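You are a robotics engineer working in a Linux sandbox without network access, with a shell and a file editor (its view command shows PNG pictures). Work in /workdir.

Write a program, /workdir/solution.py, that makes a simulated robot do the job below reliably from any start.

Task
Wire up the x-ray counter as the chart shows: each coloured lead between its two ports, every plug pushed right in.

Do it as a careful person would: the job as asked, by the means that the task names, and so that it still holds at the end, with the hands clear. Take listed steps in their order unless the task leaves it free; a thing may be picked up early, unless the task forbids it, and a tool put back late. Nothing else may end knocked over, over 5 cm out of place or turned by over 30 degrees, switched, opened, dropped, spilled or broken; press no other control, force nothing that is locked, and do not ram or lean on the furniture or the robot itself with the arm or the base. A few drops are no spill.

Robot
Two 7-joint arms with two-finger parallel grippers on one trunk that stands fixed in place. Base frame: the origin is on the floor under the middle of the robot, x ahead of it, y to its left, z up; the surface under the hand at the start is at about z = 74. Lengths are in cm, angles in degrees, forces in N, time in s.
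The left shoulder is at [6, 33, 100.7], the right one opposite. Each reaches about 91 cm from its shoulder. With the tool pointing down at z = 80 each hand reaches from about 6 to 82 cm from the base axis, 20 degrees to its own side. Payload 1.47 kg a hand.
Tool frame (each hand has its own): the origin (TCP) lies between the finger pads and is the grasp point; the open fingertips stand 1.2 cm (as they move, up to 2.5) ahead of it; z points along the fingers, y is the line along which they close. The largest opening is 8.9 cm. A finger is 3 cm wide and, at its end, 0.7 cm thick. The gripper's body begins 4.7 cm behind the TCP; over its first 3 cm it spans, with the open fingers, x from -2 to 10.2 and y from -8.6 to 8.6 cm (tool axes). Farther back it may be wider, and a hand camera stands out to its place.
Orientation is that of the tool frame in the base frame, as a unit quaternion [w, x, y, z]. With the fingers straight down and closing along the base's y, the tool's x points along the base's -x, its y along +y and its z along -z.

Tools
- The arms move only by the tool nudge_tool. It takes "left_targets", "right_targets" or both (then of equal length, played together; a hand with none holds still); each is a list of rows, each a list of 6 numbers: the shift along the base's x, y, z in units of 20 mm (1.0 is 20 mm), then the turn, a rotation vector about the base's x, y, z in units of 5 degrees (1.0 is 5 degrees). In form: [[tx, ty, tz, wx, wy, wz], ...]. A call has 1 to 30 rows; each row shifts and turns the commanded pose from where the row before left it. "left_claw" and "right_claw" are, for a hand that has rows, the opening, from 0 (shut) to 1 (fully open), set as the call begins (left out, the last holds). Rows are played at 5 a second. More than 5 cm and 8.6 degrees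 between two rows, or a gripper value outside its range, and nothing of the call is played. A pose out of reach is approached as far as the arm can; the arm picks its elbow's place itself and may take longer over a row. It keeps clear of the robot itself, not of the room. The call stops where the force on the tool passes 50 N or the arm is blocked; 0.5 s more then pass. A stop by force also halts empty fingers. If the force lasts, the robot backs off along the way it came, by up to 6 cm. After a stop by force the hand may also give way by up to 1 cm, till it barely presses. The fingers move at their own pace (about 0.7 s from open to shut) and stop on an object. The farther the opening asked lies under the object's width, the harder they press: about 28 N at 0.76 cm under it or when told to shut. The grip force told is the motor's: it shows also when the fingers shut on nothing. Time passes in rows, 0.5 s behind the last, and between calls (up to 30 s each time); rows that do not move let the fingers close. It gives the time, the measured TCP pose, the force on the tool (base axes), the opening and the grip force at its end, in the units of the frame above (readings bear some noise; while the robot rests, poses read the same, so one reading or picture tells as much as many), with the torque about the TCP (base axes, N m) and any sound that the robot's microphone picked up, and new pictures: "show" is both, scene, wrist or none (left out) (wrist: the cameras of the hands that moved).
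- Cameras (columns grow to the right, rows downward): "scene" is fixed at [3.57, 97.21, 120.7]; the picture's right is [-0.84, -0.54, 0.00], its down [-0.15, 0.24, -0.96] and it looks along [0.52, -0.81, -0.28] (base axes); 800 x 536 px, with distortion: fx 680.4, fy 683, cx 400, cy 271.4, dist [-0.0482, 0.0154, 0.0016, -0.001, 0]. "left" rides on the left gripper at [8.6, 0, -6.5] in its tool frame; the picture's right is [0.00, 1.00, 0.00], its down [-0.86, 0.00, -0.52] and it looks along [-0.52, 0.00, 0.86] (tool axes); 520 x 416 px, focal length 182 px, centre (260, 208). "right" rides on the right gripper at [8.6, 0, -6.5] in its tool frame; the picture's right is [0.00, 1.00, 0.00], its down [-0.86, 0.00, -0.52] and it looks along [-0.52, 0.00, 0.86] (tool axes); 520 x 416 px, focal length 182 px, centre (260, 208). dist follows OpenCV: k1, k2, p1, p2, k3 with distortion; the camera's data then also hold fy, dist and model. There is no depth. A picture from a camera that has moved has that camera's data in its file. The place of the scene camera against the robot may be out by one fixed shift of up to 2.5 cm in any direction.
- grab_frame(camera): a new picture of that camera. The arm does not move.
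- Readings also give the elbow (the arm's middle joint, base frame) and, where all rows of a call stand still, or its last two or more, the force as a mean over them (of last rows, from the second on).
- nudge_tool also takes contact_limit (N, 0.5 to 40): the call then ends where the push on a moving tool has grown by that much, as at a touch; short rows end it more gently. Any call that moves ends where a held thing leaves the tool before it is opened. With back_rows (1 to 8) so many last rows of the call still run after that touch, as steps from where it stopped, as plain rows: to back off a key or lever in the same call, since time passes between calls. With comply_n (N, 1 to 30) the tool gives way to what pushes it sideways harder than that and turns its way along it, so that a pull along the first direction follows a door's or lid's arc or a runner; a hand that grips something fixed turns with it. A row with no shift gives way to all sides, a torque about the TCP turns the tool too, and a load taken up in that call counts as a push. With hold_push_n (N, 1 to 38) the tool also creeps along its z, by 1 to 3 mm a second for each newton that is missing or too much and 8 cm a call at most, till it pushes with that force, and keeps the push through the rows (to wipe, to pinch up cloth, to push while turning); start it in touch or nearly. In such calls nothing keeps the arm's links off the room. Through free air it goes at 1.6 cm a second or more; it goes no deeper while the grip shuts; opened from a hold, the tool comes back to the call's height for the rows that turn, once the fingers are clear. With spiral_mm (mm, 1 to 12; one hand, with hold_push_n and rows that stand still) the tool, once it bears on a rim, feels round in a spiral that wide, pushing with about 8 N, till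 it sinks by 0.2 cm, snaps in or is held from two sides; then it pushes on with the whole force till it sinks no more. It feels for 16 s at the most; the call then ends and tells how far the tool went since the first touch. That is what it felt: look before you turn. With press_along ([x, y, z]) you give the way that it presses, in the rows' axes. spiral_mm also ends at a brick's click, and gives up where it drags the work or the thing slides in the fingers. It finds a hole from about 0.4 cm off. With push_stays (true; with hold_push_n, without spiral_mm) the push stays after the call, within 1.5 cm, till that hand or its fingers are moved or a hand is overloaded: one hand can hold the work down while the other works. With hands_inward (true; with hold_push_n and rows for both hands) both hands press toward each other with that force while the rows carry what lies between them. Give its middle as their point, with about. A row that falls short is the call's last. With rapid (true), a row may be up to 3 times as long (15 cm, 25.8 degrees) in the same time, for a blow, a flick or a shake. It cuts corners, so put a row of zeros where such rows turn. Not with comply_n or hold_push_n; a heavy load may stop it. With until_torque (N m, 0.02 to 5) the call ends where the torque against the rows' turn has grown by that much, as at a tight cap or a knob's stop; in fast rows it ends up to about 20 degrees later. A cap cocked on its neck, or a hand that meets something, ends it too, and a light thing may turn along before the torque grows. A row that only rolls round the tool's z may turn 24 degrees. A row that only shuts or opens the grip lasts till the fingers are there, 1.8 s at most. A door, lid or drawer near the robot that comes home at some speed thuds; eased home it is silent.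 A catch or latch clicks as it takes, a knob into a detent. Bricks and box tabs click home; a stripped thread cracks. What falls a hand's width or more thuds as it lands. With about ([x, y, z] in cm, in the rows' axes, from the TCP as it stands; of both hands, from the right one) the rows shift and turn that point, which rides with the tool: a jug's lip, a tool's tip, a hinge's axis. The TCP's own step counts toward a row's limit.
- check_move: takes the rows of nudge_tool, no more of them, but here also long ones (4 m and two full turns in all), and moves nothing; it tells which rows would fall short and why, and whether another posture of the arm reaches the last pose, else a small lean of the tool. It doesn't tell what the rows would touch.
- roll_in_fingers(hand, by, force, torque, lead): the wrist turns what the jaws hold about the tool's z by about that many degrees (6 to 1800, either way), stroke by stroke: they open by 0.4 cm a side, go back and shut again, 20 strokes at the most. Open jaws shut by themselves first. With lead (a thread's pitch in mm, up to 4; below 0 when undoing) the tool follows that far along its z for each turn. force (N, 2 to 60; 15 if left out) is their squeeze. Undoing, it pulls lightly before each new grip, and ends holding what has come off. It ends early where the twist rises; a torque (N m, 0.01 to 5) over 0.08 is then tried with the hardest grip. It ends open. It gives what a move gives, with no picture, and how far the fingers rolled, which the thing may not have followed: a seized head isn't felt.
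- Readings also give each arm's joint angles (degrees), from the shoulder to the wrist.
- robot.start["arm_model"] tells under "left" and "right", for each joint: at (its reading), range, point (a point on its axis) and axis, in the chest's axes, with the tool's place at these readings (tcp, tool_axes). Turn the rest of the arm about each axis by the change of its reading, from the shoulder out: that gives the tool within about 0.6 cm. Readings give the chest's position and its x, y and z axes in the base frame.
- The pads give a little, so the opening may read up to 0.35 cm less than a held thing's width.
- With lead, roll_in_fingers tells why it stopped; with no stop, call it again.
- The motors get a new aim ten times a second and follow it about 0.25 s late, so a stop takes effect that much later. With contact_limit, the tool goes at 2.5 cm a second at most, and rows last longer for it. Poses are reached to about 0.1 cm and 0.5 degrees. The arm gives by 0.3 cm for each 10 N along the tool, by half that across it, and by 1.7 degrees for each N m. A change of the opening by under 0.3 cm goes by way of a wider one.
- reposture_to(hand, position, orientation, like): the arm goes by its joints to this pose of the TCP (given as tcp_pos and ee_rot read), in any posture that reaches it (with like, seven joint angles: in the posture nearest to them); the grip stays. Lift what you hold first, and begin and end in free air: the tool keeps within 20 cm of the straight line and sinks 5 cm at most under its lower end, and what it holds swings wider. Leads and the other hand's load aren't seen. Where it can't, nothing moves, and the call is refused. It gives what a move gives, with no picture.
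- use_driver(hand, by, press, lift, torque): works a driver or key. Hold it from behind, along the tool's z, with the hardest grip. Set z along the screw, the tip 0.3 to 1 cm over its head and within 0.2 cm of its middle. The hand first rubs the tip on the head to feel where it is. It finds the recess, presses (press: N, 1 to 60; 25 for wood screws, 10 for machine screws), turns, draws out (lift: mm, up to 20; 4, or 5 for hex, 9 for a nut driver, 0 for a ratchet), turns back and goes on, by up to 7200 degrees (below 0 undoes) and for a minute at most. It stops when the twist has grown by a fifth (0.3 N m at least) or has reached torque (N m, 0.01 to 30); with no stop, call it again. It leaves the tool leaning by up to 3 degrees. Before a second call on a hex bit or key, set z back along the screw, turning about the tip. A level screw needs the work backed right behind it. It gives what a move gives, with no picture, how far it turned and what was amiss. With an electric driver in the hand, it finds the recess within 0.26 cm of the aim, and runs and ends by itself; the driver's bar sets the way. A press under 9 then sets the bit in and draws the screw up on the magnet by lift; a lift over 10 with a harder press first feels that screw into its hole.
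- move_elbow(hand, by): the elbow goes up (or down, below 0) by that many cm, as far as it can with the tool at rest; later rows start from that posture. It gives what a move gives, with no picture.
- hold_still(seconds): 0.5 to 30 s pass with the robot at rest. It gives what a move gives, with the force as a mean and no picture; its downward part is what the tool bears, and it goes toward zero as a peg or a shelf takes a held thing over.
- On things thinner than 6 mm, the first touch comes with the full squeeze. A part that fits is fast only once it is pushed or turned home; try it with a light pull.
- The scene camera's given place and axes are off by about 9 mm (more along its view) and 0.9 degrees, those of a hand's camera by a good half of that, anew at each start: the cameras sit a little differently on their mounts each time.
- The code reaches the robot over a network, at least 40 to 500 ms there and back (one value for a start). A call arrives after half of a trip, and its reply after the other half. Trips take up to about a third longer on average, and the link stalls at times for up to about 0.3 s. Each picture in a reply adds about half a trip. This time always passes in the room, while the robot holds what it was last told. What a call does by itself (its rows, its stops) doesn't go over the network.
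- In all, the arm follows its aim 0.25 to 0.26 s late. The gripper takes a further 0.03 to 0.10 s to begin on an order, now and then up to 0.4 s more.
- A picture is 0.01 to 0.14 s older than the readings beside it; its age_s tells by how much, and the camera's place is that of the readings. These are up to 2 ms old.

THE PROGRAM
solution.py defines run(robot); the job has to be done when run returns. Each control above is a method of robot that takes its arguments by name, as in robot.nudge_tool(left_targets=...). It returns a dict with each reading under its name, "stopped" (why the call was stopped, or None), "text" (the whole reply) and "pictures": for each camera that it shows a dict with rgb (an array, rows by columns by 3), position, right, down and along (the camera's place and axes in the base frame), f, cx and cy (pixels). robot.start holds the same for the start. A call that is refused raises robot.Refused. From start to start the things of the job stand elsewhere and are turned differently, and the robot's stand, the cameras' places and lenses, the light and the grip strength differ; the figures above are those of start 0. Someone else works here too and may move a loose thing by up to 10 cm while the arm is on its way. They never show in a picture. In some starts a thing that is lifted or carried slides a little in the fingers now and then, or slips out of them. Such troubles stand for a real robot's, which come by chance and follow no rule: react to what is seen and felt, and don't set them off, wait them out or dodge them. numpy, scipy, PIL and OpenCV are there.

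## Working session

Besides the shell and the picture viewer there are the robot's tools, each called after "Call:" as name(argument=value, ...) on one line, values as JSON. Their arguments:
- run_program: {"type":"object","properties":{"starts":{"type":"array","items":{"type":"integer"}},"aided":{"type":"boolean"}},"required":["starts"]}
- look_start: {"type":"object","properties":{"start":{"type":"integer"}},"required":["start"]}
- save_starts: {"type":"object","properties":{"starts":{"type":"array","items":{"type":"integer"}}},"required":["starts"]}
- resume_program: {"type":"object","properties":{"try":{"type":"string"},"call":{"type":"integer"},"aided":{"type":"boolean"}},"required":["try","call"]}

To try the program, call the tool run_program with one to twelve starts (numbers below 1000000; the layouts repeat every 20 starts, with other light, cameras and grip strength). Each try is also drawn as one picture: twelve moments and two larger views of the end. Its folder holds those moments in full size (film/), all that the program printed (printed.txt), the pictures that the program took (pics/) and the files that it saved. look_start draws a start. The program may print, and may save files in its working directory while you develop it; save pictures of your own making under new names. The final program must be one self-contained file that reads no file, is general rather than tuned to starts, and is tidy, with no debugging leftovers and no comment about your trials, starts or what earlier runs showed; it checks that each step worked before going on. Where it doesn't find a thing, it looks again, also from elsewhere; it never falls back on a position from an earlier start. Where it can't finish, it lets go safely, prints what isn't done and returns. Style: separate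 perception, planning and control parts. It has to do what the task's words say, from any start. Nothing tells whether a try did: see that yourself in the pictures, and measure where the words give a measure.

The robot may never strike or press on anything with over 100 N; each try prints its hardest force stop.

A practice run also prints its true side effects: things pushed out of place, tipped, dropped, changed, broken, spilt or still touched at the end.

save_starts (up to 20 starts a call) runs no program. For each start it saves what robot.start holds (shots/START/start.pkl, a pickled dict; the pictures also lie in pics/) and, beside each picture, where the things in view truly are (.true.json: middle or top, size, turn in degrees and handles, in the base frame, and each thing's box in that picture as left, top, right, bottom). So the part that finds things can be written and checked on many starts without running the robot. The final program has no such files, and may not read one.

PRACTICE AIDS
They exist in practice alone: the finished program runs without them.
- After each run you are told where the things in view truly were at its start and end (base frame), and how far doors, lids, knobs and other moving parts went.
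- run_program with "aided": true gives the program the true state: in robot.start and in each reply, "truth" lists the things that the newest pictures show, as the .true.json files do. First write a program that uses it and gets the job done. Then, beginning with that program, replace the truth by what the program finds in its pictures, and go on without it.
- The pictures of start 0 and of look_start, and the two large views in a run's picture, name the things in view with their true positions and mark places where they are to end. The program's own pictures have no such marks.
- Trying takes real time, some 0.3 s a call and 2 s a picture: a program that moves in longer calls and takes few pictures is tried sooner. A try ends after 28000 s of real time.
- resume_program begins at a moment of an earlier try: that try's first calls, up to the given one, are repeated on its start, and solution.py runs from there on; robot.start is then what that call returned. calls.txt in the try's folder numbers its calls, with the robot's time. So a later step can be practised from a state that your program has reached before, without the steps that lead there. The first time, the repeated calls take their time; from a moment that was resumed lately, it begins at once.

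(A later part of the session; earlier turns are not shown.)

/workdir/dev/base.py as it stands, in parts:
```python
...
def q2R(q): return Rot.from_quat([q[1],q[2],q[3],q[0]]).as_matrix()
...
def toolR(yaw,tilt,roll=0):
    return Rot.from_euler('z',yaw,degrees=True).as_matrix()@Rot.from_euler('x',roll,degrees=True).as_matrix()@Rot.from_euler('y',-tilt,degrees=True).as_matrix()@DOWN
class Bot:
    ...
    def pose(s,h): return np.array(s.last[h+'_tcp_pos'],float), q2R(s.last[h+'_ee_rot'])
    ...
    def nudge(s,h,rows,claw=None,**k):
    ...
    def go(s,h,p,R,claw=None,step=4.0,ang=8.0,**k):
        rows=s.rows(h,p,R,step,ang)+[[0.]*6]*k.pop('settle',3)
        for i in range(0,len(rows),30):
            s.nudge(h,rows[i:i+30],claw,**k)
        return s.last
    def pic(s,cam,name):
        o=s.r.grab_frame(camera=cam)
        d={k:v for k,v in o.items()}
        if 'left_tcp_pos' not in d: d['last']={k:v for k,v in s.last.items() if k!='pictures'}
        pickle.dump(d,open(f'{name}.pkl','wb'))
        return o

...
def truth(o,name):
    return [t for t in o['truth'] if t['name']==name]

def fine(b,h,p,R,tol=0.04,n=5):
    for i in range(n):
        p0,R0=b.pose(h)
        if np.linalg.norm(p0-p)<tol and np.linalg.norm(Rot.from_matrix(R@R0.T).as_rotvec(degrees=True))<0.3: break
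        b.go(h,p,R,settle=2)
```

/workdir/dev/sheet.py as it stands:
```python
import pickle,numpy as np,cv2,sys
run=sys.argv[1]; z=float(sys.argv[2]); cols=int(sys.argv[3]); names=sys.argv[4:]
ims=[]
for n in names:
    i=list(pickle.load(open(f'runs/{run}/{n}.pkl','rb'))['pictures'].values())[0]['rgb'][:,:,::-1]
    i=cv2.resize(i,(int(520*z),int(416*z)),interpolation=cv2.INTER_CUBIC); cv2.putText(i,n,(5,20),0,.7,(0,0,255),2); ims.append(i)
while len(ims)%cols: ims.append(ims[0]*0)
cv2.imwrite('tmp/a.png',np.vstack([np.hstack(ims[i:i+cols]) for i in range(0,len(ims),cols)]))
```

```bash
cd /workdir; cut -c1-330 runs/004_start3/printed.txt | head -50;  python3 dev/sheet.py 004_start3 1.2 3 r0 r1 r4
```

```text
hold left t 66.9 p [43.63, 9.36, 82.14] F [-3.6, 1.7, 2.8] M [-0.14, -0.24, 0.01] w 1.37 28.1 q [-15.1  -2.8  63.2]
 right t 68.8 p [40.04, -19.13, 89.79] F [0.6, -0.2, 0.1] M [0.0, 0.03, 0.01] w 8.88 0.0 q [0.1 0.1 0.3]
     >> ['stops so far: 2, the hardest at 50 N']
 right t 71.1 p [43.81, -15.43, 85.54] F [0.3, 0.5, 0.4] M [-0.03, 0.05, -0.02] w 8.88 0.1 q [ -0.8  40.9 -23.1]
     >> ['the right forearm leant on something, up to 60 N', 'hardest press of base, trunk or arm so far: 56 N', 'stops so far: 3, the hardest at 50 N', 'stopped in row 8 (right hand): the arm was blocked (forearm on something outside); the commanded pose is now the measured one']
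 left t 72.1 p [43.79, 9.28, 82.23] F [-0.9, 0.3, -0.1] M [-0.01, -0.1, -0.02] w 1.37 28.0 q [-15.2  -3.   60.3]
     >> ['the right forearm leant on something, up to 38 N', 'hardest press of base, trunk or arm so far: 56 N', 'stops so far: 4, the hardest at 50 N', 'stopped in row 2 (left hand): the force on the tool passed its limit at 50 N (the readings are from after the stop); the commanded pose is now the measured one']
 left t 73.1 p [43.87, 9.11, 82.12] F [-0.1, 0.4, 0.2] M [0.01, -0.02, -0.01] w 1.37 28.0 q [-15.   -3.4  58.3]
     >> ['the right forearm leant on something, up to 26 N', 'hardest press of base, trunk or arm so far: 56 N', 'stops so far: 5, the hardest at 50 N', 'stopped in row 2 (left hand): the force on the tool passed its limit at 50 N (the readings are from after the stop); the commanded pose is now the measured one']
 left t 75.8 p [45.6, -0.62, 81.76] F [0.1, -0.2, 0.4] M [0.01, -0.01, 0.03] w 1.37 28.0 q [-15.2  -0.3   0.3]
     >> ['the right forearm leant on something, up to 22 N', 'hardest press of base, trunk or arm so far: 56 N', 'stops so far: 5, the hardest at 50 N']
 left t 77.2 p [45.45, -0.66, 81.76] F [0.8, -0.6, 0.0] M [-0.01, 0.01, 0.02] w 1.37 27.6 q [-14.9   0.1  -0.1]
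     >> ['the right forearm leant on something, up to 19 N', 'hardest press of base, trunk or arm so far: 56 N', 'stops so far: 5, the hardest at 50 N']
 left t 78.5 p [45.61, -0.72, 81.79] F [-0.3, 0.6, -0.6] M [0.01, 0.0, 0.01] w 1.37 27.7 q [-14.9   0.1  -0.1]
     >> ['the right forearm leant on something, up to 19 N', 'hardest press of base, trunk or arm so far: 56 N', 'stops so far: 5, the hardest at 50 N']
   TRUTH [46.7, -0.7, 79.6] 90 [78.8, 80.3]
 left t 81.8 p [46.11, -0.72, 81.73] F [-10.1, 1.8, 4.2] M [0.03, 0.06, 0.06] w 1.37 27.2 q [-14.5   0.3  -0.3]
     >> ['the right forearm leant on something, up to 19 N', 'hardest press of base, trunk or arm so far: 56 N', 'stops so far: 5, the hardest at 50 N']
   TRUTH [47.2, -0.7, 79.5] 92 [78.7, 80.4]
 left t 85.1 p [46.17, -0.74, 81.72] F [-15.6, 3.8, 6.8] M [0.08, 0.12, 0.11] w 1.37 28.1 q [-14.2   0.5  -0.3]
     >> ['the right forearm leant on something, up to 15 N', 'hardest press of base, trunk or arm so far: 56 N', 'stops so far: 5, the hardest at 50 N']
   TRUTH [47.2, -0.7, 79.5] 92 [78.6, 80.4]
 left t 88.5 p [46.63, -0.7, 81.68] F [-16.7, 5.7, 5.5] M [0.11, 0.16, 0.18] w 1.36 28.0 q [-14.1   0.6  -0.2]
     >> ['the right forearm leant on something, up to 13 N', 'hardest press of base, trunk or arm so far: 56 N', 'stops so far: 5, the hardest at 50 N']
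   TRUTH [47.6, -0.7, 79.5] 97 [78.5, 80.6]
 left t 91.8 p [47.05, -0.68, 81.71] F [-27.6, 8.9, 7.2] M [-0.47, -0.72, 0.04] w 1.36 28.0 q [-14.6   0.7  -0.4]
     >> ['the right forearm leant on something, up to 11 N', 'heard: snap', 'hardest press of base, trunk or arm so far: 56 N', 'stops so far: 5, the hardest at 50 N']
   TRUTH [48.0, -0.7, 79.6] 97 [78.5, 80.6]
 left t 93.7 p [47.11, -0.69, 81.74] F [-22.6, 5.3, 8.8] M [0.37, 0.26, 0.16] w 1.4 27.8 q [-14.4   0.5  -0.1]
     >> ['the right forearm leant on something, up to 21 N', 'hardest press of base, trunk or arm so far: 56 N', 'stops so far: 5, the hardest at 50 N']
 left t 95.0 p [47.12, -0.68, 81.74] F [-19.4, 4.9, 7.0] M [-0.03, -0.05, 0.07] w 1.4 27.4 q [-14.4   0.4  -0.1]
     >> ['the right forearm leant on something, up to 14 N', 'hardest press of base, trunk or arm so far: 56 N', 'stops so far: 5, the hardest at 50 N']
 left t 96.3 p [47.12, -0.69, 81.74] F [-15.6, 5.6, 7.0] M [0.18, 0.15, 0.09] w 1.4 28.0 q [-14.4   0.2   0. ]
     >> ['the right forearm leant on something, up to 16 N', 'hardest press of base, trunk or arm so far: 56 N', 'stops so far: 5, the hardest at 50 N']
   TRUTH [48.0, -0.7, 79.6] 96 [78.6, 80.6]
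 left t 97.9 p [47.12, -0.68, 81.74] F [-12.5, 5.0, 6.8] M [0.11, 0.2, 0.08] w 1.4 27.8 q [-14.4   0.1   0.2]
     >> ['the right forearm leant on something, up to 16 N', 'hardest press of base, trunk or arm so far: 56 N', 'stops so far: 5, the hardest at 50 N']
 left t 99.2 p [47.12, -0.68, 81.73] F [-8.3, 3.8, 5.3] M [0.11, 0.16, 0.09] w 1.4 28.0 q [-14.6  -0.    0.3]
     >> ['the right forearm leant on something, up to 17 N', 'hardest press of base, trunk or arm so far: 56 N', 'stops so far: 5, the hardest at 50 N']
 left t 100.5 p [47.11, -0.67, 81.72] F [-2.3, 2.2, 3.0] M [0.06, 0.11, 0.02] w 1.4 27.9 q [-14.8  -0.1   0.2]
     >> ['the right forearm leant on something, up to 21 N', 'hardest press of base, trunk or arm so far: 56 N', 'stops so far: 5, the hardest at 50 N']
   TRUTH [48.0, -0.7, 79.6] 96 [78.5, 80.6]
 left t 102.1 p [47.1, -0.67, 81.72] F [3.0, 0.0, -0.7] M [0.0, 0.07, 0.03] w 1.4 27.8 q [-14.9  -0.1   0.2]
     >> ['the right forearm leant on something, up to 23 N', 'hardest press of base, trunk or arm so far: 56 N', 'stops so far: 5, the hardest at 50 N']
 left t 103.4 p [47.08, -0.66, 81.71] F [5.0, -0.4, -1.8] M [0.01, 0.0, -0.01] w 1.36 27.9 q [-15.1  -0.3   0.2]
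     >> ['the right forearm leant on something, up to 24 N', 'hardest press of base, trunk or arm so far: 56 N', 'stops so far: 5, the hardest at 50 N']
 left t 104.7 p [47.06, -0.65, 81.71] F [11.3, -2.8, -3.7] M [-0.01, -0.02, -0.09] w 1.4 27.7 q [-15.4  -0.5   0.2]
     >> ['the right forearm leant on something, up to 27 N', 'hardest press of base, trunk or arm so far: 56 N', 'stops so far: 5, the hardest at 50 N']
   TRUTH [48.0, -0.7, 79.6] 97 [78.5, 80.6]
 left t 106.3 p [47.0, -0.65, 81.71] F [11.7, -2.7, -4.2] M [-0.05, -0.11, -0.08] w 1.4 28.3 q [-15.5  -0.5   0.3]
```

View /workdir/runs/004_start3/film.png

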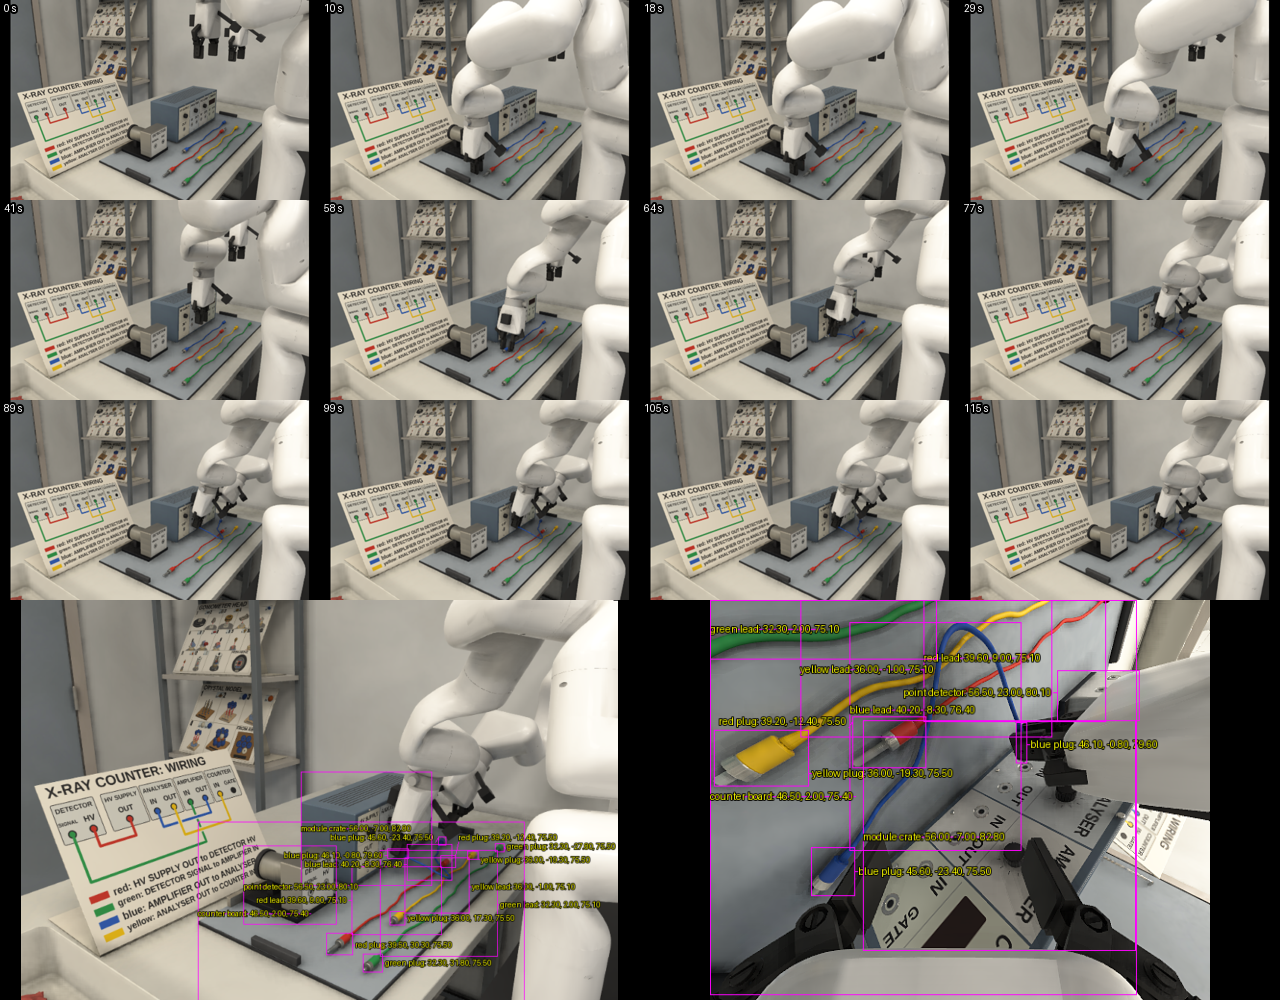

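```bash
cd /workdir && cat > dev/e4.py <<'E'
def run(robot):
    b=Bot(robot)
    H='left'
    print({k:v for k,v in robot.start['pictures']['scene'].items() if k!='rgb'})
    b.go('right',[34,-30,110],toolR(0,0))
    sc=robot.start['pictures']['scene']
    p=sc['position']+sc['along']*55-sc['down']*8
    print(p)
    a=np.degrees(np.arctan2(*(p-sc['position'])[[1,0]]))+90
    b.go(H,p,toolR(a,0),claw=0.3); b.pic('scene','s0')
    b.go(H,p,toolR(a+45,0)); b.pic('scene','s1')
    b.go(H,p,toolR(a+90,0)); b.pic('scene','s2')
    b.go(H,p,toolR(a+90,0),claw=1); b.pic('scene','s3')
    b.go(H,[34,20,100],toolR(45,0),claw=0.3)
    for pl in ([27.3,31,77.8],[31,16,77.8],[34.7,29,77.8]):
      for tilt in (15,0,-20):
        rows=b.rows(H,np.array(pl)+[0,0,7],toolR(90,tilt))
        rows+=[[0,0,-1.75,0,0,0]]*2
        o=robot.check_move(left_targets=rows); print(pl,tilt,o['text'])
    print(o.keys())
    b.go(H,[27.3,31,90],toolR(90,15)); print(b.last['text'])
    b.go(H,[27.3,31,80],toolR(90,15)); print(b.last['text']); b.pic('scene','s4')
    b.go(H,[33,26,83],toolR(20,15)); print(b.last['text']); b.pic('scene','s5')
    b.go(H,[37,24,83],toolR(0,15)); print(b.last['text']); b.pic('scene','s6')
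E
cat dev/base.py dev/e4.py > solution.py
```

```text
(no output)
```

Call:
run_program(starts=[14], aided=true)

```text
start 14: the program ran to its end; ended at 34 s after 26 calls; force stops 0; side effects: none; picture: runs/005_start14/film.png
truly, at the start (base frame, cm): red lead middle [34.4, 8.4, 75.1]; red plug middle [34.2, 29.7, 75.5], turned 1.0 degrees; red plug middle [34.6, -12.9, 75.5], turned 1.0 degrees; green lead middle [27.1, 1.3, 75.1]; green plug middle [26.7, 31.1, 75.5], turned 2.0 degrees; green plug middle [27.4, -28.5, 75.5], turned 1.0 degrees; blue lead middle [38.2, -4.6, 75.1]; blue plug middle [38.0, 13.7, 75.5], turned 1.0 degrees; blue plug middle [38.4, -22.9, 75.5], turned 1.0 degrees; yellow lead middle [30.8, -1.7, 75.1]; yellow plug middle [30.6, 16.6, 75.5], turned -180.0 degrees; yellow plug middle [31.0, -19.9, 75.5], turned 1.0 degrees; module crate middle [50.8, -7.5, 82.8], turned -89.0 degrees; point detector middle [51.0, 22.6, 80.1], turned -89.0 degrees; counter board middle [41.3, 1.4, 75.4], turned -89.0 degrees
truly, at the end (base frame, cm): red lead middle [34.4, 8.4, 75.1]; red plug middle [34.2, 29.7, 75.5], turned 1.0 degrees; red plug middle [34.6, -12.9, 75.5], turned 1.0 degrees; green lead middle [27.1, 1.3, 75.1]; green plug middle [26.7, 31.1, 75.5], turned 2.0 degrees; green plug middle [27.4, -28.5, 75.5], turned 1.0 degrees; blue lead middle [38.2, -4.6, 75.1]; blue plug middle [38.0, 13.7, 75.5], turned 1.0 degrees; blue plug middle [38.4, -22.9, 75.5], turned 1.0 degrees; yellow lead middle [30.8, -1.7, 75.1]; yellow plug middle [30.6, 16.6, 75.5], turned -180.0 degrees; yellow plug middle [31.0, -19.9, 75.5], turned 1.0 degrees; point detector middle [51.0, 22.6, 80.1], turned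 -89.0 degrees; counter board middle [41.3, 1.4, 75.4], turned -89.0 degrees; module crate middle [50.8, -7.5, 82.8], turned -89.0 degrees; wiring chart middle [79.9, 33.8, 87.3], turned -94.0 degrees
t angles: [34.4, -31.1, -23.3, 174.3, -38.0, 45.7, -46.2]
left_elbow: [-1.86, 40.81, 128.18]
right_tcp_pos: [33.96, -30.11, 110.01]
right_ee_rot: [0.0, 0.0, 1.0, 0.0]
right_ft_force: [-0.8, 1.3, 0.0]
right_mean force: [0.19, -0.23, 0.15]
right_moment: [0.03, 0.03, 0.03]
right_gripper_width: 8.88
right_gripper_force: 0.0
right_joint angles: [51.2, -45.2, -27.4, 126.9, -19.1, 94.6, -150.5]
right_elbow: [-2.85, -47.92, 124.62]
left joints allow a turn about the tool's z of: [150.0, -250.0]
chest position: [0.01, -0.0, 100.68]
chest axes: [[1.0, 0.0, 0.0], [0.0, 1.0, 0.0], [0.0, 0.0, 1.0]]
 left t 30.9 p [32.96, 25.98, 83.06] F [-0.3, -0.5, -0.1] M [-0.02, 0.01, 0.04] w 2.62 0.0 q [-14.8  -0.1  20.4]
clock: 30.9
left_tcp_pos: [32.96, 25.98, 83.06]
left_ee_rot: [0.127, -0.176, 0.976, 0.022]
left_ft_force: [-0.3, -0.5, -0.1]
left_mean force: [0.34, -0.03, 0.31]
left_moment: [-0.02, 0.01, 0.04]
left_gripper_width: 2.62
left_gripper_force: 0.0
left_joint angles: [46.0, -36.4, -34.9, 172.1, -51.0, 37.4, -103.9]
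left_elbow: [-1.38, 44.83, 126.61]
right_tcp_pos: [33.96, -30.1, 110.01]
right_ee_rot: [0.0, 0.0, 1.0, 0.0]
right_ft_force: [0.4, 0.2, 0.3]
right_mean force: [0.0, -0.02, 0.18]
right_moment: [-0.02, 0.02, -0.01]
right_gripper_width: 8.88
right_gripper_force: 0.0
right_joint angles: [51.2, -45.2, -27.4, 126.9, -19.1, 94.6, -150.5]
right_elbow: [-3.11, -48.38, 124.56]
left joints allow a turn about the tool's z of: [80.0, -330.0]
chest position: [0.01, -0.0, 100.68]
chest axes: [[1.0, 0.0, 0.0], [0.0, 1.0, 0.0], [0.0, 0.0, 1.0]]
 left t 33.6 p [37.0, 23.93, 83.01] F [0.0, -0.5, 0.8] M [-0.02, 0.04, 0.01] w 2.62 0.0 q [-15.2   0.2   0. ]
clock: 33.6
left_tcp_pos: [37.0, 23.93, 83.01]
left_ee_rot: [0.132, 0.0, 0.991, 0.002]
left_ft_force: [0.0, -0.5, 0.8]
left_mean force: [0.22, -0.14, -0.09]
left_moment: [-0.02, 0.04, 0.01]
left_gripper_width: 2.62
left_gripper_force: 0.0
left_joint angles: [53.9, -27.0, -44.3, 165.9, -51.4, 27.9, -124.7]
left_elbow: [2.96, 43.15, 128.8]
right_tcp_pos: [33.96, -30.1, 110.01]
right_ee_rot: [0.0, 0.0, 1.0, 0.0]
right_ft_force: [-0.1, -0.3, 0.2]
right_mean force: [0.1, -0.17, -0.1]
right_moment: [0.01, 0.02, -0.01]
right_gripper_width: 8.88
right_gripper_force: 0.2
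right_joint angles: [51.2, -45.2, -27.4, 126.9, -19.1, 94.6, -150.5]
right_elbow: [-3.11, -48.38, 124.56]
left joints allow a turn about the tool's z of: [60.0, -360.0]
chest position: [0.01, -0.0, 100.68]
chest axes: [[1.0, 0.0, 0.0], [0.0, 1.0, 0.0], [0.0, 0.0, 1.0]]
```

```bash
cd /workdir; grep -v -E '^(left_|right_|chest|clock|left joints)' runs/005_start14/printed.txt | cut -c1-300; grep 'left_joint' runs/005_start14/printed.txt; cat > tmp/g.py <<'E'
import pickle,numpy as np,cv2,sys
sys.path.insert(0,'dev')
from base import *
ims=[]
for n,ax in [('s0',0),('s2',1),('s3',1)]:
    d=pickle.load(open(f'runs/005_start14/{n}.pkl','rb')); p=d['pictures']['scene']; l=d['last']
    R=q2R(l['left_ee_rot']); t=np.array(l['left_tcp_pos'])
    s=25
    a,z=np.meshgrid(np.arange(-13,13,1/s),np.arange(-24,5,1/s))
    P=t+a[...,None]*R[:,ax]+z[...,None]*R[:,2]
    C=np.array([p['right'],p['down'],p['along']]).T
    q=(P-p['position'])@C
    uv,_=cv2.projectPoints(q.reshape(-1,3),np.zeros(3),np.zeros(3),np.array([[p['f'],0,p['cx']],[0,p['fy'],p['cy']],[0,0,1]]),p['dist'])
    uv=uv.reshape(*a.shape,2).astype(np.float32)
    im=cv2.remap(p['rgb'][:,:,::-1],uv[...,0],uv[...,1],cv2.INTER_CUBIC)
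    im=(255*(im/255.)**0.7).astype(np.uint8)
    for k in range(-12,13,2):
        cv2.line(im,((k+13)*s,0),((k+13)*s,2000),(0,160,0),1); cv2.putText(im,str(k),((k+13)*s,12),0,.4,(0,0,255))
    for k in range(-22,5,2):
        cv2.line(im,(0,(k+24)*s),(2000,(k+24)*s),(0,160,0),1); cv2.putText(im,str(k),(0,(k+24)*s),0,.4,(0,0,255))
    ims.append(im)
cv2.imwrite('tmp/a.png',np.hstack(ims))
E
python3 tmp/g.py
```

```text
{'position': array([ 31.  , 100.75, 131.21]), 'right': array([-0.9866, -0.1629,  0.    ]), 'down': array([-0.0665,  0.4029, -0.9128]), 'along': array([ 0.1487, -0.9006, -0.4084]), 'f': 612.6, 'cx': 400.0, 'cy': 271.4, 'fy': 614.9, 'dist': array([-0.0482,  0.0154,  0.0016, -0.001 ,  0.    ]), 'model'
 right t 2.4 p [33.98, -30.11, 109.99] F [-0.3, 0.9, 0.8] M [0.02, 0.0, 0.01] w 8.88 0.1 q [ 0.  0. -0.]
[ 39.7105  47.9938 116.0504]
 left t 5.7 p [39.61, 47.94, 116.01] F [0.2, -0.6, 0.1] M [-0.01, -0.03, 0.01] w 2.67 0.0 q [0.2 0.1 9.5]
 left t 8.9 p [39.82, 48.02, 116.07] F [-0.2, 0.4, -0.2] M [-0.04, -0.04, -0.01] w 2.67 0.1 q [-0.3 -0.3 54.1]
 left t 12.3 p [39.72, 48.01, 116.09] F [0.0, -0.6, 0.2] M [0.01, -0.01, -0.02] w 2.67 0.0 q [ 0.2  0.  99.5]
 left t 14.6 p [39.72, 47.96, 116.09] F [0.0, 0.6, -0.6] M [-0.02, 0.0, 0.03] w 8.86 0.0 q [ 0.   0.  99.5]
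 left t 18.5 p [33.89, 20.03, 99.92] F [0.0, -0.8, -0.8] M [0.0, 0.05, 0.0] w 2.62 0.0 q [ 0.2  0.1 45. ]
[27.3, 31, 77.8] 15 every row is in reach
[27.3, 31, 77.8] 0 every row is in reach
[27.3, 31, 77.8] -20 every row is in reach
[31, 16, 77.8] 15 every row is in reach
[31, 16, 77.8] 0 every row is in reach
[31, 16, 77.8] -20 every row is in reach
[34.7, 29, 77.8] 15 every row is in reach
[34.7, 29, 77.8] 0 every row is in reach
[34.7, 29, 77.8] -20 every row is in reach
dict_keys(['stopped', 'text', 'every row is in reach', 'truth', 'pictures'])
 left t 24.8 p [27.29, 30.94, 90.13] F [0.0, 0.5, 0.6] M [0.02, 0.0, 0.02] w 2.62 0.0 q [-15.5  -0.1  90.1]
 left t 26.9 p [27.38, 31.14, 79.83] F [0.3, -0.5, 0.0] M [0.01, -0.02, -0.02] w 2.62 0.1 q [-15.    0.2  89.7]
 left t 30.9 p [32.96, 25.98, 83.06] F [-0.3, -0.5, -0.1] M [-0.02, 0.01, 0.04] w 2.62 0.0 q [-14.8  -0.1  20.4]
 left t 33.6 p [37.0, 23.93, 83.01] F [0.0, -0.5, 0.8] M [-0.02, 0.04, 0.01] w 2.62 0.0 q [-15.2   0.2   0. ]
left_joint angles: [38.2, -50.1, -17.0, 165.4, -27.9, 73.3, -51.4]
left_joint angles: [34.4, -31.1, -23.3, 174.3, -38.0, 45.7, -46.2]
left_joint angles: [46.0, -36.4, -34.9, 172.1, -51.0, 37.4, -103.9]
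left_joint angles: [53.9, -27.0, -44.3, 165.9, -51.4, 27.9, -124.7]
```

View /workdir/tmp/a.png

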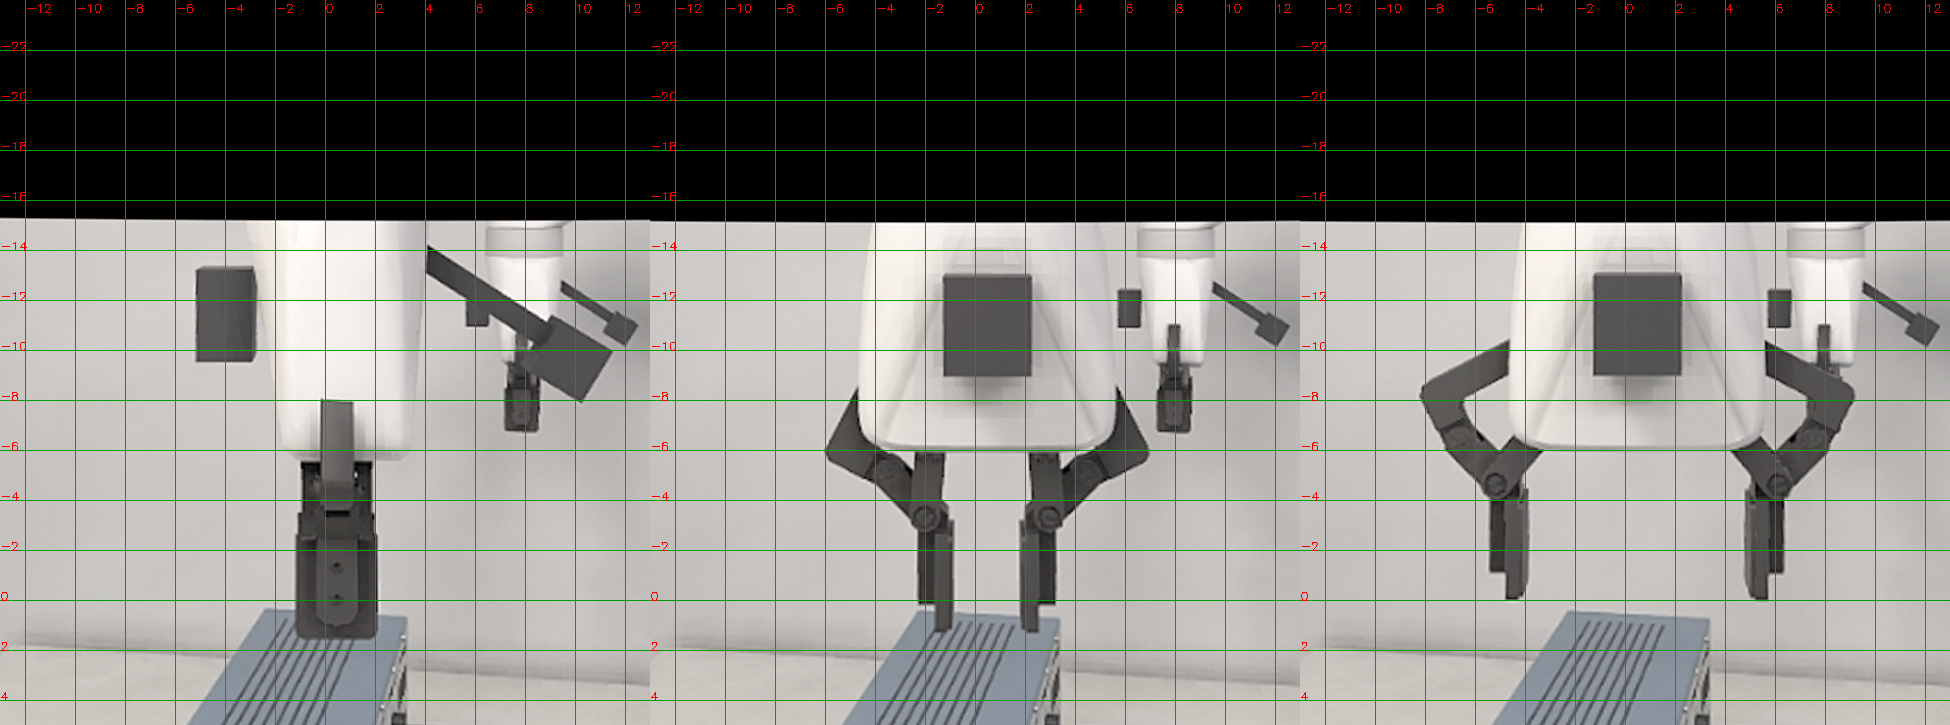

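```bash
cd /workdir && cat > dev/e5.py <<'E'
def run(robot):
    b=Bot(robot)
    bx,by=46.5,2.0
    H='left'
    b.go('right',[36,-30,105],toolR(0,0))
    # box test
    R=toolR(0,0)
    b.go(H,[bx+3-4.6,by+0,86],R,claw=0.16)
    b.nudge(H,[[0,0,-0.1,0,0,0]]*28,contact_limit=4)
    b.go(H,[bx+3-9,by+0,88],R,claw=0.3)
    def tr(name):
        o=robot.grab_frame(camera=H); t=max(truth(o,name),key=lambda t:t['centre'][2]); print('   TRUTH',t['centre'],t['tilt'])
    for name,u,shv,pin,sv in [('yellow plug',-10.5,16.8,1.0,-6.85),('red plug',-6.8,28.8,3.0,18.7)]:
        tilt=15
        R=toolR(90,tilt)
        p=np.array([bx+u,by+shv-2.45,74.8+2.83+0.08])
        b.go(H,[bx-10,by+15,88],toolR(45,15),claw=0.3)
        b.go(H,p+[0,0,5],R)
        b.go(H,p+[0,0,0.8],R); fine(b,H,p+[0,0,0.8],R,0.08,2)
        b.go(H,p,R,step=1.5,contact_limit=5)
        b.nudge(H,[[0]*6]*5,claw=0)
        p1,R1=b.pose(H)
        fwd=by+shv-p1[1]; dz=p1[2]-75.5
        print('grip',fwd,dz)
        b.go(H,p+[0,0,5],R,step=1.5)
        R=toolR(0,tilt)
        q=np.array([bx+3.0-fwd,by+sv,79.8+dz])
        b.go(H,[bx-8,(p[1]+q[1])/2,q[2]+1],toolR(45,tilt),step=2)
        b.go(H,q+[-5,0,0],R,step=2)
        for off,mode in [((0,0),'push'),((0,0),'comply'),((0.15,0),'spiral'),((0,0.15),'comply'),((0.3,0),'spiral'),((0,-0.3),'spiral')]:
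            print('=====',name,off,mode)
            t=q+[-pin-0.4,off[0],off[1]]
            fine(b,H,t,R,0.06,3); tr(name)
            if mode=='push': b.nudge(H,[[0]*6]*25,hold_push_n=24,press_along=[1,0,0])
            if mode=='comply': b.nudge(H,[[0]*6]*25,hold_push_n=24,press_along=[1,0,0],comply_n=2)
            if mode=='spiral': b.nudge(H,[[0]*6]*25,hold_push_n=24,press_along=[1,0,0],spiral_mm=4)
            tr(name)
            snapped='snap' in b.last['text']
            if snapped:
                b.nudge(H,[[-0.1,0,0,0,0,0]]*2+[[0]*6])
                b.nudge(H,[[0]*6]*3,claw=0.3); tr(name)
                fine(b,H,q,R,0.06,2)
                b.nudge(H,[[0]*6]*4,claw=0)
            b.go(H,b.pose(H)[0]+[-pin-1.2,0,0],R,step=0.4)
        b.go(H,q+[-pin-0.4,0,0],R)
        b.nudge(H,[[0]*6]*25,hold_push_n=24,press_along=[1,0,0],spiral_mm=4)
        b.nudge(H,[[0]*6]*3,claw=0.3)
        b.go(H,b.pose(H)[0]+[-1.2,0,4],R,step=1); tr(name); b.pic(H,name[0])
E
cat dev/base.py dev/e5.py > solution.py
```

```text
(no output)
```

Call:
run_program(starts=[3], aided=true)

```text
start 3: the program ran to its end; ended at 293 s after 133 calls; force stops 0; side effects: none; picture: runs/006_start3/film.png
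truly, at the start (base frame, cm): red lead middle [39.7, 9.0, 75.1]; red plug middle [39.7, 30.3, 75.5], turned 0.0 degrees; red plug middle [39.7, -12.3, 75.5], turned 0.0 degrees; green lead middle [32.3, 2.0, 75.1]; green plug middle [32.3, 31.8, 75.5], turned 1.0 degrees; green plug middle [32.3, -27.8, 75.5], turned 0.0 degrees; blue lead middle [43.4, -4.0, 75.1]; blue plug middle [43.4, 14.3, 75.5], turned 0.0 degrees; blue plug middle [43.4, -22.3, 75.5], turned 0.0 degrees; yellow lead middle [36.0, -1.0, 75.1]; yellow plug middle [36.0, 17.3, 75.5], turned 180.0 degrees; yellow plug middle [36.0, -19.3, 75.5], turned 0.0 degrees; module crate middle [55.9, -7.0, 82.8], turned -90.0 degrees; counter board middle [46.5, 2.0, 75.4], turned -90.0 degrees; point detector middle [56.5, 23.0, 80.1], turned -90.0 degrees
truly, at the end (base frame, cm): red lead middle [39.2, 8.0, 76.2]; red plug middle [49.0, 20.4, 79.8], turned -86.0 degrees; red plug middle [42.2, -11.9, 75.5], turned -169.0 degrees; green lead middle [32.3, 2.0, 75.1]; green plug middle [32.4, 31.8, 75.5], turned 0.0 degrees; green plug middle [32.4, -27.8, 75.5], turned 179.0 degrees; blue lead middle [43.4, -4.0, 75.1]; blue plug middle [43.5, 14.3, 75.5], turned 0.0 degrees; blue plug middle [43.5, -22.3, 75.5], turned 179.0 degrees; yellow lead middle [36.8, -5.5, 75.4]; yellow plug middle [47.9, -3.6, 75.5], turned -135.0 degrees; yellow plug middle [38.5, -20.1, 75.5], turned -154.0 degrees; point detector middle [56.6, 22.7, 80.1], turned -90.0 degrees; counter board middle [46.7, 2.0, 75.4], turned -90.0 degrees; module crate middle [56.1, -7.0, 82.8], turned -90.0 degrees; wiring chart middle [78.2, 34.5, 87.3], turned -92.0 degrees
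.6 p [44.75, 20.66, 83.82] F [0.8, -0.3, -0.2] M [-0.03, 0.01, 0.03] w 0.03 22.5 q [-16.6  -0.5   0. ]
===== red plug (0.3, 0) spiral
 left t 247.9 p [43.59, 20.74, 82.2] F [0.8, 0.4, 0.7] M [-0.01, -0.01, -0.01] w 0.03 22.4 q [-15.5   0.   -0. ]
 left t 249.2 p [43.58, 21.1, 82.16] F [-1.0, -0.4, 2.2] M [0.0, 0.0, -0.01] w 0.03 22.5 q [-14.9   0.   -0. ]
 left t 250.5 p [43.58, 21.08, 82.11] F [-0.6, 0.0, 3.7] M [-0.01, -0.04, -0.05] w 0.03 22.7 q [-14.9   0.   -0. ]
   TRUTH [48.2, 20.5, 79.7] 92
 left t 261.3 p [47.79, 21.22, 83.37] F [-0.3, -0.3, 0.1] M [0.0, -0.01, -0.01] w 0.03 22.4 q [-5.4 -0.4 -0.4]
     >> ['the left tool went since the first touch: [3.97, 0.1, 1.33]', 'stopped in row 25 (left hand): it sank and bears again, or is held from two sides; the commanded pose is now the measured one']
   TRUTH [48.4, 20.5, 79.8] 91
 left t 265.3 p [43.62, 21.3, 83.51] F [0.0, 0.5, 0.7] M [-0.01, -0.01, 0.01] w 0.03 22.1 q [-15.1  -0.1  -0. ]
===== red plug (0, -0.3) spiral
 left t 266.6 p [43.62, 20.79, 82.01] F [-2.3, 3.4, 5.4] M [0.06, 0.01, 0.03] w 0.03 22.0 q [-15.2   0.   -0. ]
 left t 267.9 p [43.62, 20.75, 81.96] F [-3.3, 3.8, 8.2] M [0.11, -0.03, 0.07] w 0.03 22.5 q [-15.2  -0.    0.2]
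 left t 269.2 p [43.63, 20.73, 81.91] F [-5.1, 5.3, 12.3] M [0.03, -0.03, 0.07] w 0.03 22.4 q [-14.8   0.   -0. ]
   TRUTH [48.4, 20.4, 79.6] 94
 left t 274.8 p [47.68, 20.85, 83.07] F [-1.3, 0.1, -0.5] M [-0.02, 0.0, 0.04] w 0.03 22.5 q [-8.6 -0.2 -0.9]
     >> ['the left tool went since the first touch: [4.05, 0.14, 1.19]', 'stopped in row 23 (left hand): it sank and bears again, or is held from two sides; the commanded pose is now the measured one']
   TRUTH [49.0, 20.5, 79.8] 91
 left t 278.6 p [43.63, 20.87, 83.19] F [-0.8, 0.5, 0.0] M [0.01, 0.03, -0.01] w 0.03 22.7 q [-14.9  -0.1  -0.2]
 left t 280.1 p [43.4, 20.59, 82.01] F [0.2, 0.6, 0.7] M [-0.01, 0.01, 0.02] w 0.03 22.5 q [-14.9  -0.    0.2]
 left t 288.1 p [47.58, 20.62, 83.09] F [-0.5, -0.9, -0.6] M [0.0, 0.03, -0.04] w 0.03 22.2 q [-12.4  -0.9  -0.1]
     >> ['the left tool went since the first touch: [3.05, -0.02, 0.94]', 'stopped in row 25 (left hand): it sank and bears again, or is held from two sides; the commanded pose is now the measured one']
 left t 289.6 p [47.56, 20.63, 83.09] F [-0.9, 0.3, -0.4] M [-0.01, 0.04, -0.04] w 2.69 0.1 q [-12.4  -0.9  -0.1]
 left t 291.9 p [46.45, 20.74, 87.14] F [-0.3, 0.8, 0.3] M [0.01, 0.0, 0.01] w 2.69 0.2 q [-15.1  -0.1  -0.1]
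   TRUTH [49.0, 20.4, 79.8] 91
```

```bash
cd /workdir; python3 - <<'E'
import re
L=open('runs/006_start3/printed.txt').read().split('\n')
out=[]
for i,l in enumerate(L):
    nxt=L[i+1] if i+1<len(L) else ''
    if l.startswith(' left') and not ('>>' in nxt or 'TRUTH' in nxt): continue
    print(l[:400])
E
```

```text
 right t 2.3 p [35.81, -29.94, 105.01] F [0.0, 0.6, -0.1] M [0.02, -0.01, -0.01] w 8.88 0.1 q [ 0.  0. -0.]
 left t 9.9 p [44.83, 2.0, 82.64] F [-0.2, -0.3, -0.3] M [0.01, -0.06, 0.01] w 1.45 0.0 q [ 0.  0. -0.]
     >> ["stopped in row 19 (left hand): the force on the tool changed by as much as was asked; the commanded pose now lies on the row's line, as far along as the tool got"]
grip 2.400000000000002 2.260000000000005
===== yellow plug (0, 0) push
 left t 32.8 p [45.71, -4.82, 82.03] F [0.1, -0.4, -0.2] M [0.02, -0.01, -0.01] w 1.39 27.6 q [-14.8   0.   -0. ]
   TRUTH [46.6, -4.8, 79.8] 89
 left t 39.0 p [47.47, -4.89, 81.96] F [-23.9, 7.7, 7.7] M [0.17, 0.37, 0.26] w 1.39 27.7 q [-13.7   0.7  -0.4]
     >> ['heard: snap']
   TRUTH [48.0, -4.9, 79.7] 91
 left t 42.9 p [47.46, -4.87, 81.96] F [-0.8, -0.7, -0.6] M [-0.01, 0.03, 0.0] w 2.7 0.1 q [-13.8   0.5  -0.5]
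   TRUTH [48.0, -4.8, 79.8] 91
 left t 50.2 p [45.48, -4.83, 82.38] F [0.4, 0.7, -0.3] M [0.0, 0.01, 0.02] w 1.39 27.6 q [-15.5  -0.2   0.1]
     >> ['heard: pop']
===== yellow plug (0, 0) comply
 left t 54.1 p [45.77, -4.83, 82.02] F [-0.3, 0.6, -0.3] M [0.01, -0.01, -0.01] w 1.39 28.1 q [-14.8  -0.1   0.1]
   TRUTH [46.3, -4.8, 79.5] 84
 left t 60.1 p [47.56, -5.04, 82.18] F [-25.8, 0.3, 2.1] M [-0.14, -0.01, 0.22] w 1.35 27.2 q [-10.8   0.2   1.7]
   TRUTH [47.2, -5.1, 79.7] 75
===== yellow plug (0.15, 0) spiral
 left t 64.3 p [45.68, -4.71, 82.04] F [-0.1, -0.4, -0.3] M [-0.03, -0.02, -0.02] w 1.38 27.5 q [-15.1   0.2   0.1]
   TRUTH [45.5, -4.7, 79.5] 75
 left t 78.3 p [47.5, -3.72, 82.15] F [-6.4, 0.1, -4.3] M [-0.06, 0.19, 0.08] w 1.38 28.1 q [-14.4   4.6   0. ]
     >> ['the left tool went since the first touch: [0.06, 1.03, 0.24]']
   TRUTH [47.2, -3.5, 79.7] 72
===== yellow plug (0, 0.15) comply
 left t 85.1 p [45.56, -4.83, 82.3] F [-0.5, 0.1, 0.0] M [0.02, 0.0, -0.01] w 1.38 27.9 q [-14.7   0.1   0. ]
   TRUTH [45.3, -4.8, 79.8] 72
 left t 91.1 p [47.59, -4.93, 82.29] F [-24.7, -1.1, 0.3] M [0.02, 0.07, 0.05] w 1.38 27.7 q [-12.2   0.5   0.6]
   TRUTH [47.2, -4.9, 79.8] 69
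===== yellow plug (0.3, 0) spiral
 left t 96.6 p [45.68, -4.53, 82.02] F [-0.6, 0.7, -0.5] M [-0.02, 0.01, 0.03] w 1.38 28.1 q [-14.9   0.   -0. ]
   TRUTH [45.4, -4.5, 79.5] 72
 left t 107.2 p [47.5, -5.24, 82.55] F [-7.8, -2.2, 0.9] M [-0.03, 0.12, 0.0] w 1.38 27.7 q [-14.6   1.4  -0.2]
     >> ['the left tool went since the first touch: [0.01, -0.67, 0.59]']
   TRUTH [47.2, -5.2, 80.1] 72
===== yellow plug (0, -0.3) spiral
 left t 114.0 p [45.68, -4.85, 81.73] F [0.0, 0.1, 0.9] M [0.02, -0.01, 0.0] w 1.38 28.3 q [-14.9   0.1  -0.2]
   TRUTH [45.4, -4.8, 79.2] 72
 left t 130.4 p [47.54, -4.26, 82.45] F [-8.8, 7.6, -3.0] M [0.2, 0.23, 0.07] w 1.38 28.2 q [-13.9   0.4   0.2]
     >> ['the left tool went since the first touch: [0.06, 0.59, 0.67]']
   TRUTH [47.2, -4.3, 80.0] 71
 left t 151.3 p [47.55, -5.49, 82.67] F [-4.2, -2.9, -1.5] M [-0.1, 0.09, -0.07] w 1.38 27.8 q [-14.9   0.5  -0.5]
     >> ['the left tool went since the first touch: [0.01, -0.58, 0.73]']
 left t 155.6 p [46.51, -5.26, 86.73] F [-2.2, -0.8, -2.0] M [-0.08, 0.1, 0.03] w 2.63 0.1 q [-14.8  -0.1   0.5]
   TRUTH [47.7, -4.0, 75.5] 89
grip 2.490000000000002 2.260000000000005
===== red plug (0, 0) push
 left t 180.6 p [43.57, 20.65, 82.04] F [0.8, -0.4, -0.7] M [0.0, 0.0, -0.01] w 1.41 27.6 q [-15.3  -0.1  -0. ]
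   TRUTH [45.5, 20.7, 79.8] 89
 left t 186.6 p [47.41, 20.7, 81.9] F [-22.6, 0.4, 9.8] M [-0.03, 0.4, 0.06] w 1.37 27.7 q [-13.4   0.3  -0.2]
     >> ['heard: snap']
   TRUTH [49.1, 20.7, 79.7] 92
 left t 190.6 p [47.43, 20.7, 81.91] F [-1.2, 0.2, -0.3] M [0.02, -0.01, 0.0] w 2.68 0.1 q [-13.4   0.3  -0.2]
   TRUTH [49.1, 20.7, 79.8] 91
 left t 198.7 p [43.01, 20.74, 82.29] F [0.1, -0.4, -0.2] M [-0.03, 0.01, 0.03] w 1.37 27.8 q [-15.2  -0.1   0.2]
     >> ['heard: pop']
===== red plug (0, 0) comply
 left t 202.7 p [43.7, 20.66, 81.97] F [-0.4, 0.1, -0.1] M [0.01, -0.01, 0.01] w 1.37 28.1 q [-15.2  -0.1  -0.2]
   TRUTH [45.6, 20.6, 79.5] 90
 left t 208.7 p [47.77, 20.66, 82.22] F [-22.6, 0.2, 2.4] M [0.04, 0.41, 0.0] w 1.37 27.6 q [-6.   0.3  0. ]
     >> ['heard: snap']
   TRUTH [49.2, 20.7, 79.8] 90
 left t 212.2 p [47.77, 20.66, 82.23] F [-0.5, -0.1, 0.4] M [0.0, -0.03, -0.02] w 2.65 0.1 q [-6.4  0.2  0.1]
   TRUTH [49.2, 20.7, 79.8] 90
 left t 220.0 p [44.12, 20.58, 82.67] F [-0.3, 0.3, 0.8] M [0.02, -0.04, 0.01] w 0.03 22.6 q [-15.3   0.3   0. ]
     >> ['stopped in row 11 (left hand): the held thing left the tool; the commanded pose is now the measured one']
===== red plug (0.15, 0) spiral
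 left t 223.9 p [43.75, 20.79, 82.33] F [0.7, -2.7, 16.6] M [0.0, -0.23, -0.04] w 0.03 22.4 q [-15.1  -0.1  -0.2]
   TRUTH [47.2, 20.8, 79.6] 94
 left t 229.1 p [46.51, 21.02, 83.1] F [-1.0, -0.3, 0.5] M [-0.03, -0.01, -0.03] w 0.03 22.2 q [-11.9   0.3  -0.3]
     >> ['the left tool went since the first touch: [2.72, 0.23, 0.77]', 'stopped in row 21 (left hand): it sank and bears again, or is held from two sides; the commanded pose is now the measured one']
   TRUTH [47.2, 20.8, 79.7] 91
===== red plug (0, 0.15) comply
 left t 236.8 p [43.6, 20.71, 82.32] F [-9.3, 1.4, 12.4] M [0.02, -0.01, 0.0] w 0.03 21.8 q [-15.1   0.1   0. ]
   TRUTH [47.2, 20.7, 79.7] 93
 left t 242.8 p [47.68, 20.6, 83.38] F [-23.3, -1.6, 3.8] M [-0.05, 0.42, 0.02] w 0.03 21.7 q [-7.  -0.1 -0.8]
   TRUTH [48.2, 20.5, 79.8] 91
===== red plug (0.3, 0) spiral
 left t 250.5 p [43.58, 21.08, 82.11] F [-0.6, 0.0, 3.7] M [-0.01, -0.04, -0.05] w 0.03 22.7 q [-14.9   0.   -0. ]
   TRUTH [48.2, 20.5, 79.7] 92
 left t 261.3 p [47.79, 21.22, 83.37] F [-0.3, -0.3, 0.1] M [0.0, -0.01, -0.01] w 0.03 22.4 q [-5.4 -0.4 -0.4]
     >> ['the left tool went since the first touch: [3.97, 0.1, 1.33]', 'stopped in row 25 (left hand): it sank and bears again, or is held from two sides; the commanded pose is now the measured one']
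   TRUTH [48.4, 20.5, 79.8] 91
===== red plug (0, -0.3) spiral
 left t 269.2 p [43.63, 20.73, 81.91] F [-5.1, 5.3, 12.3] M [0.03, -0.03, 0.07] w 0.03 22.4 q [-14.8   0.   -0. ]
   TRUTH [48.4, 20.4, 79.6] 94
 left t 274.8 p [47.68, 20.85, 83.07] F [-1.3, 0.1, -0.5] M [-0.02, 0.0, 0.04] w 0.03 22.5 q [-8.6 -0.2 -0.9]
     >> ['the left tool went since the first touch: [4.05, 0.14, 1.19]', 'stopped in row 23 (left hand): it sank and bears again, or is held from two sides; the commanded pose is now the measured one']
   TRUTH [49.0, 20.5, 79.8] 91
 left t 288.1 p [47.58, 20.62, 83.09] F [-0.5, -0.9, -0.6] M [0.0, 0.03, -0.04] w 0.03 22.2 q [-12.4  -0.9  -0.1]
     >> ['the left tool went since the first touch: [3.05, -0.02, 0.94]', 'stopped in row 25 (left hand): it sank and bears again, or is held from two sides; the commanded pose is now the measured one']
 left t 291.9 p [46.45, 20.74, 87.14] F [-0.3, 0.8, 0.3] M [0.01, 0.0, 0.01] w 2.69 0.2 q [-15.1  -0.1  -0.1]
   TRUTH [49.0, 20.4, 79.8] 91
```

```bash
cd /workdir; cat > tmp/sim.py <<'E'
import numpy as np,sys
sys.path.insert(0,'dev')
from base import *
M=np.array([[0,1,0],[-.8561,0,-.5168],[-.5168,0,.8561]]).T; m=np.array([8.6,0,-6.5])
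S=np.array([[0,b,5] for b in [32.3,27.7,12.75,6.35,2.15,-2.15,-6.35,-10.65,-14.85]])
def view(bT,yaw,e,roll,r):
    R=toolR(yaw,90-e-26,roll)
    d=R@np.array([-np.sin(np.radians(26)),0,np.cos(np.radians(26))])
    c=np.array([0,bT,5])-r*d
    return c-R@m,R
def proj(x,t,R):
    o=t+R@(m+x[:3]); C=R@M@Rot.from_rotvec(x[3:6]).as_matrix()
    P=Rot.from_euler('z',x[9]).apply(S)+x[6:9]; P[:2,:2]+=x[10:12]
    q=(P-o)@C
    return q[:,:2]/q[:,2:]*182
def ana(V):
    J=[]
    for v in V:
        t,R=view(*v); u=proj(np.zeros(12),t,R)
        ok=(abs(u[:,0])<200)&(u[:,1]>-190)&(u[:,1]<25)
        J.append(np.array([(proj(np.eye(12)[i]*1e-5,t,R)-u)[ok].ravel()/1e-5 for i in range(12)]).T)
        print('  ',v,np.round(t,1),ok.sum())
    J=np.vstack(J)/0.2
    print(np.round(np.sqrt(np.diag(np.linalg.inv(J.T@J+np.diag([4]*3+[1e4]*3+[0.01]*6))))*np.r_[[1]*3,[57]*3,[1]*3,57,1,1],3))
ana([(12,0,42,0,27),(14,-20,24,0,19),(14,35,30,0,20),(12,0,60,0,21)])
ana([(12,0,42,0,27),(14,-20,24,-15,19),(14,35,30,15,20),(12,0,60,0,21)])
ana([(12,0,42,0,27),(14,-15,24,20,19),(14,30,30,-20,20),(12,0,62,0,21)])
ana([(12,0,42,0,27),(14,-15,24,20,19),(14,30,30,-20,20),(12,0,62,0,21),(14,45,55,0,22)])
E
python3 tmp/sim.py
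```

```text
   (12, 0, 42, 0, 27) [-9.7 12.  20.3] 9
   (14, -20, 24, 0, 19) [-6.2 16.3 13.3] 8
   (14, 35, 30, 0, 20) [-5.4 10.2 14.4] 5
   (12, 0, 60, 0, 21) [-1.5 12.  17.3] 8
[0.03  0.03  0.032 0.061 0.053 0.05  0.018 0.025 0.022 0.079 0.028 0.034]
   (12, 0, 42, 0, 27) [-9.7 12.  20.3] 9
   (14, -20, 24, -15, 19) [-5.5 18.3 13. ] 8
   (14, 35, 30, 15, 20) [-4.   8.2 14.1] 5
   (12, 0, 60, 0, 21) [-1.5 12.  17.3] 8
[0.034 0.043 0.033 0.055 0.058 0.072 0.029 0.044 0.026 0.1   0.028 0.042]
   (12, 0, 42, 0, 27) [-9.7 12.  20.3] 9
   (14, -15, 24, 20, 19) [-7.1 13.  12.8] 4
   (14, 30, 30, -20, 20) [-7.3 13.5 13.9] 4
   (12, 0, 62, 0, 21) [-1.  12.  17.3] 8
[0.031 0.024 0.028 0.072 0.051 0.054 0.022 0.018 0.018 0.082 0.033 0.037]
   (12, 0, 42, 0, 27) [-9.7 12.  20.3] 9
   (14, -15, 24, 20, 19) [-7.1 13.  12.8] 4
   (14, 30, 30, -20, 20) [-7.3 13.5 13.9] 4
   (12, 0, 62, 0, 21) [-1.  12.  17.3] 8
   (14, 45, 55, 0, 22) [-2.2 11.8 17.9] 4
[0.03  0.022 0.026 0.068 0.051 0.053 0.017 0.015 0.017 0.079 0.031 0.034]
```

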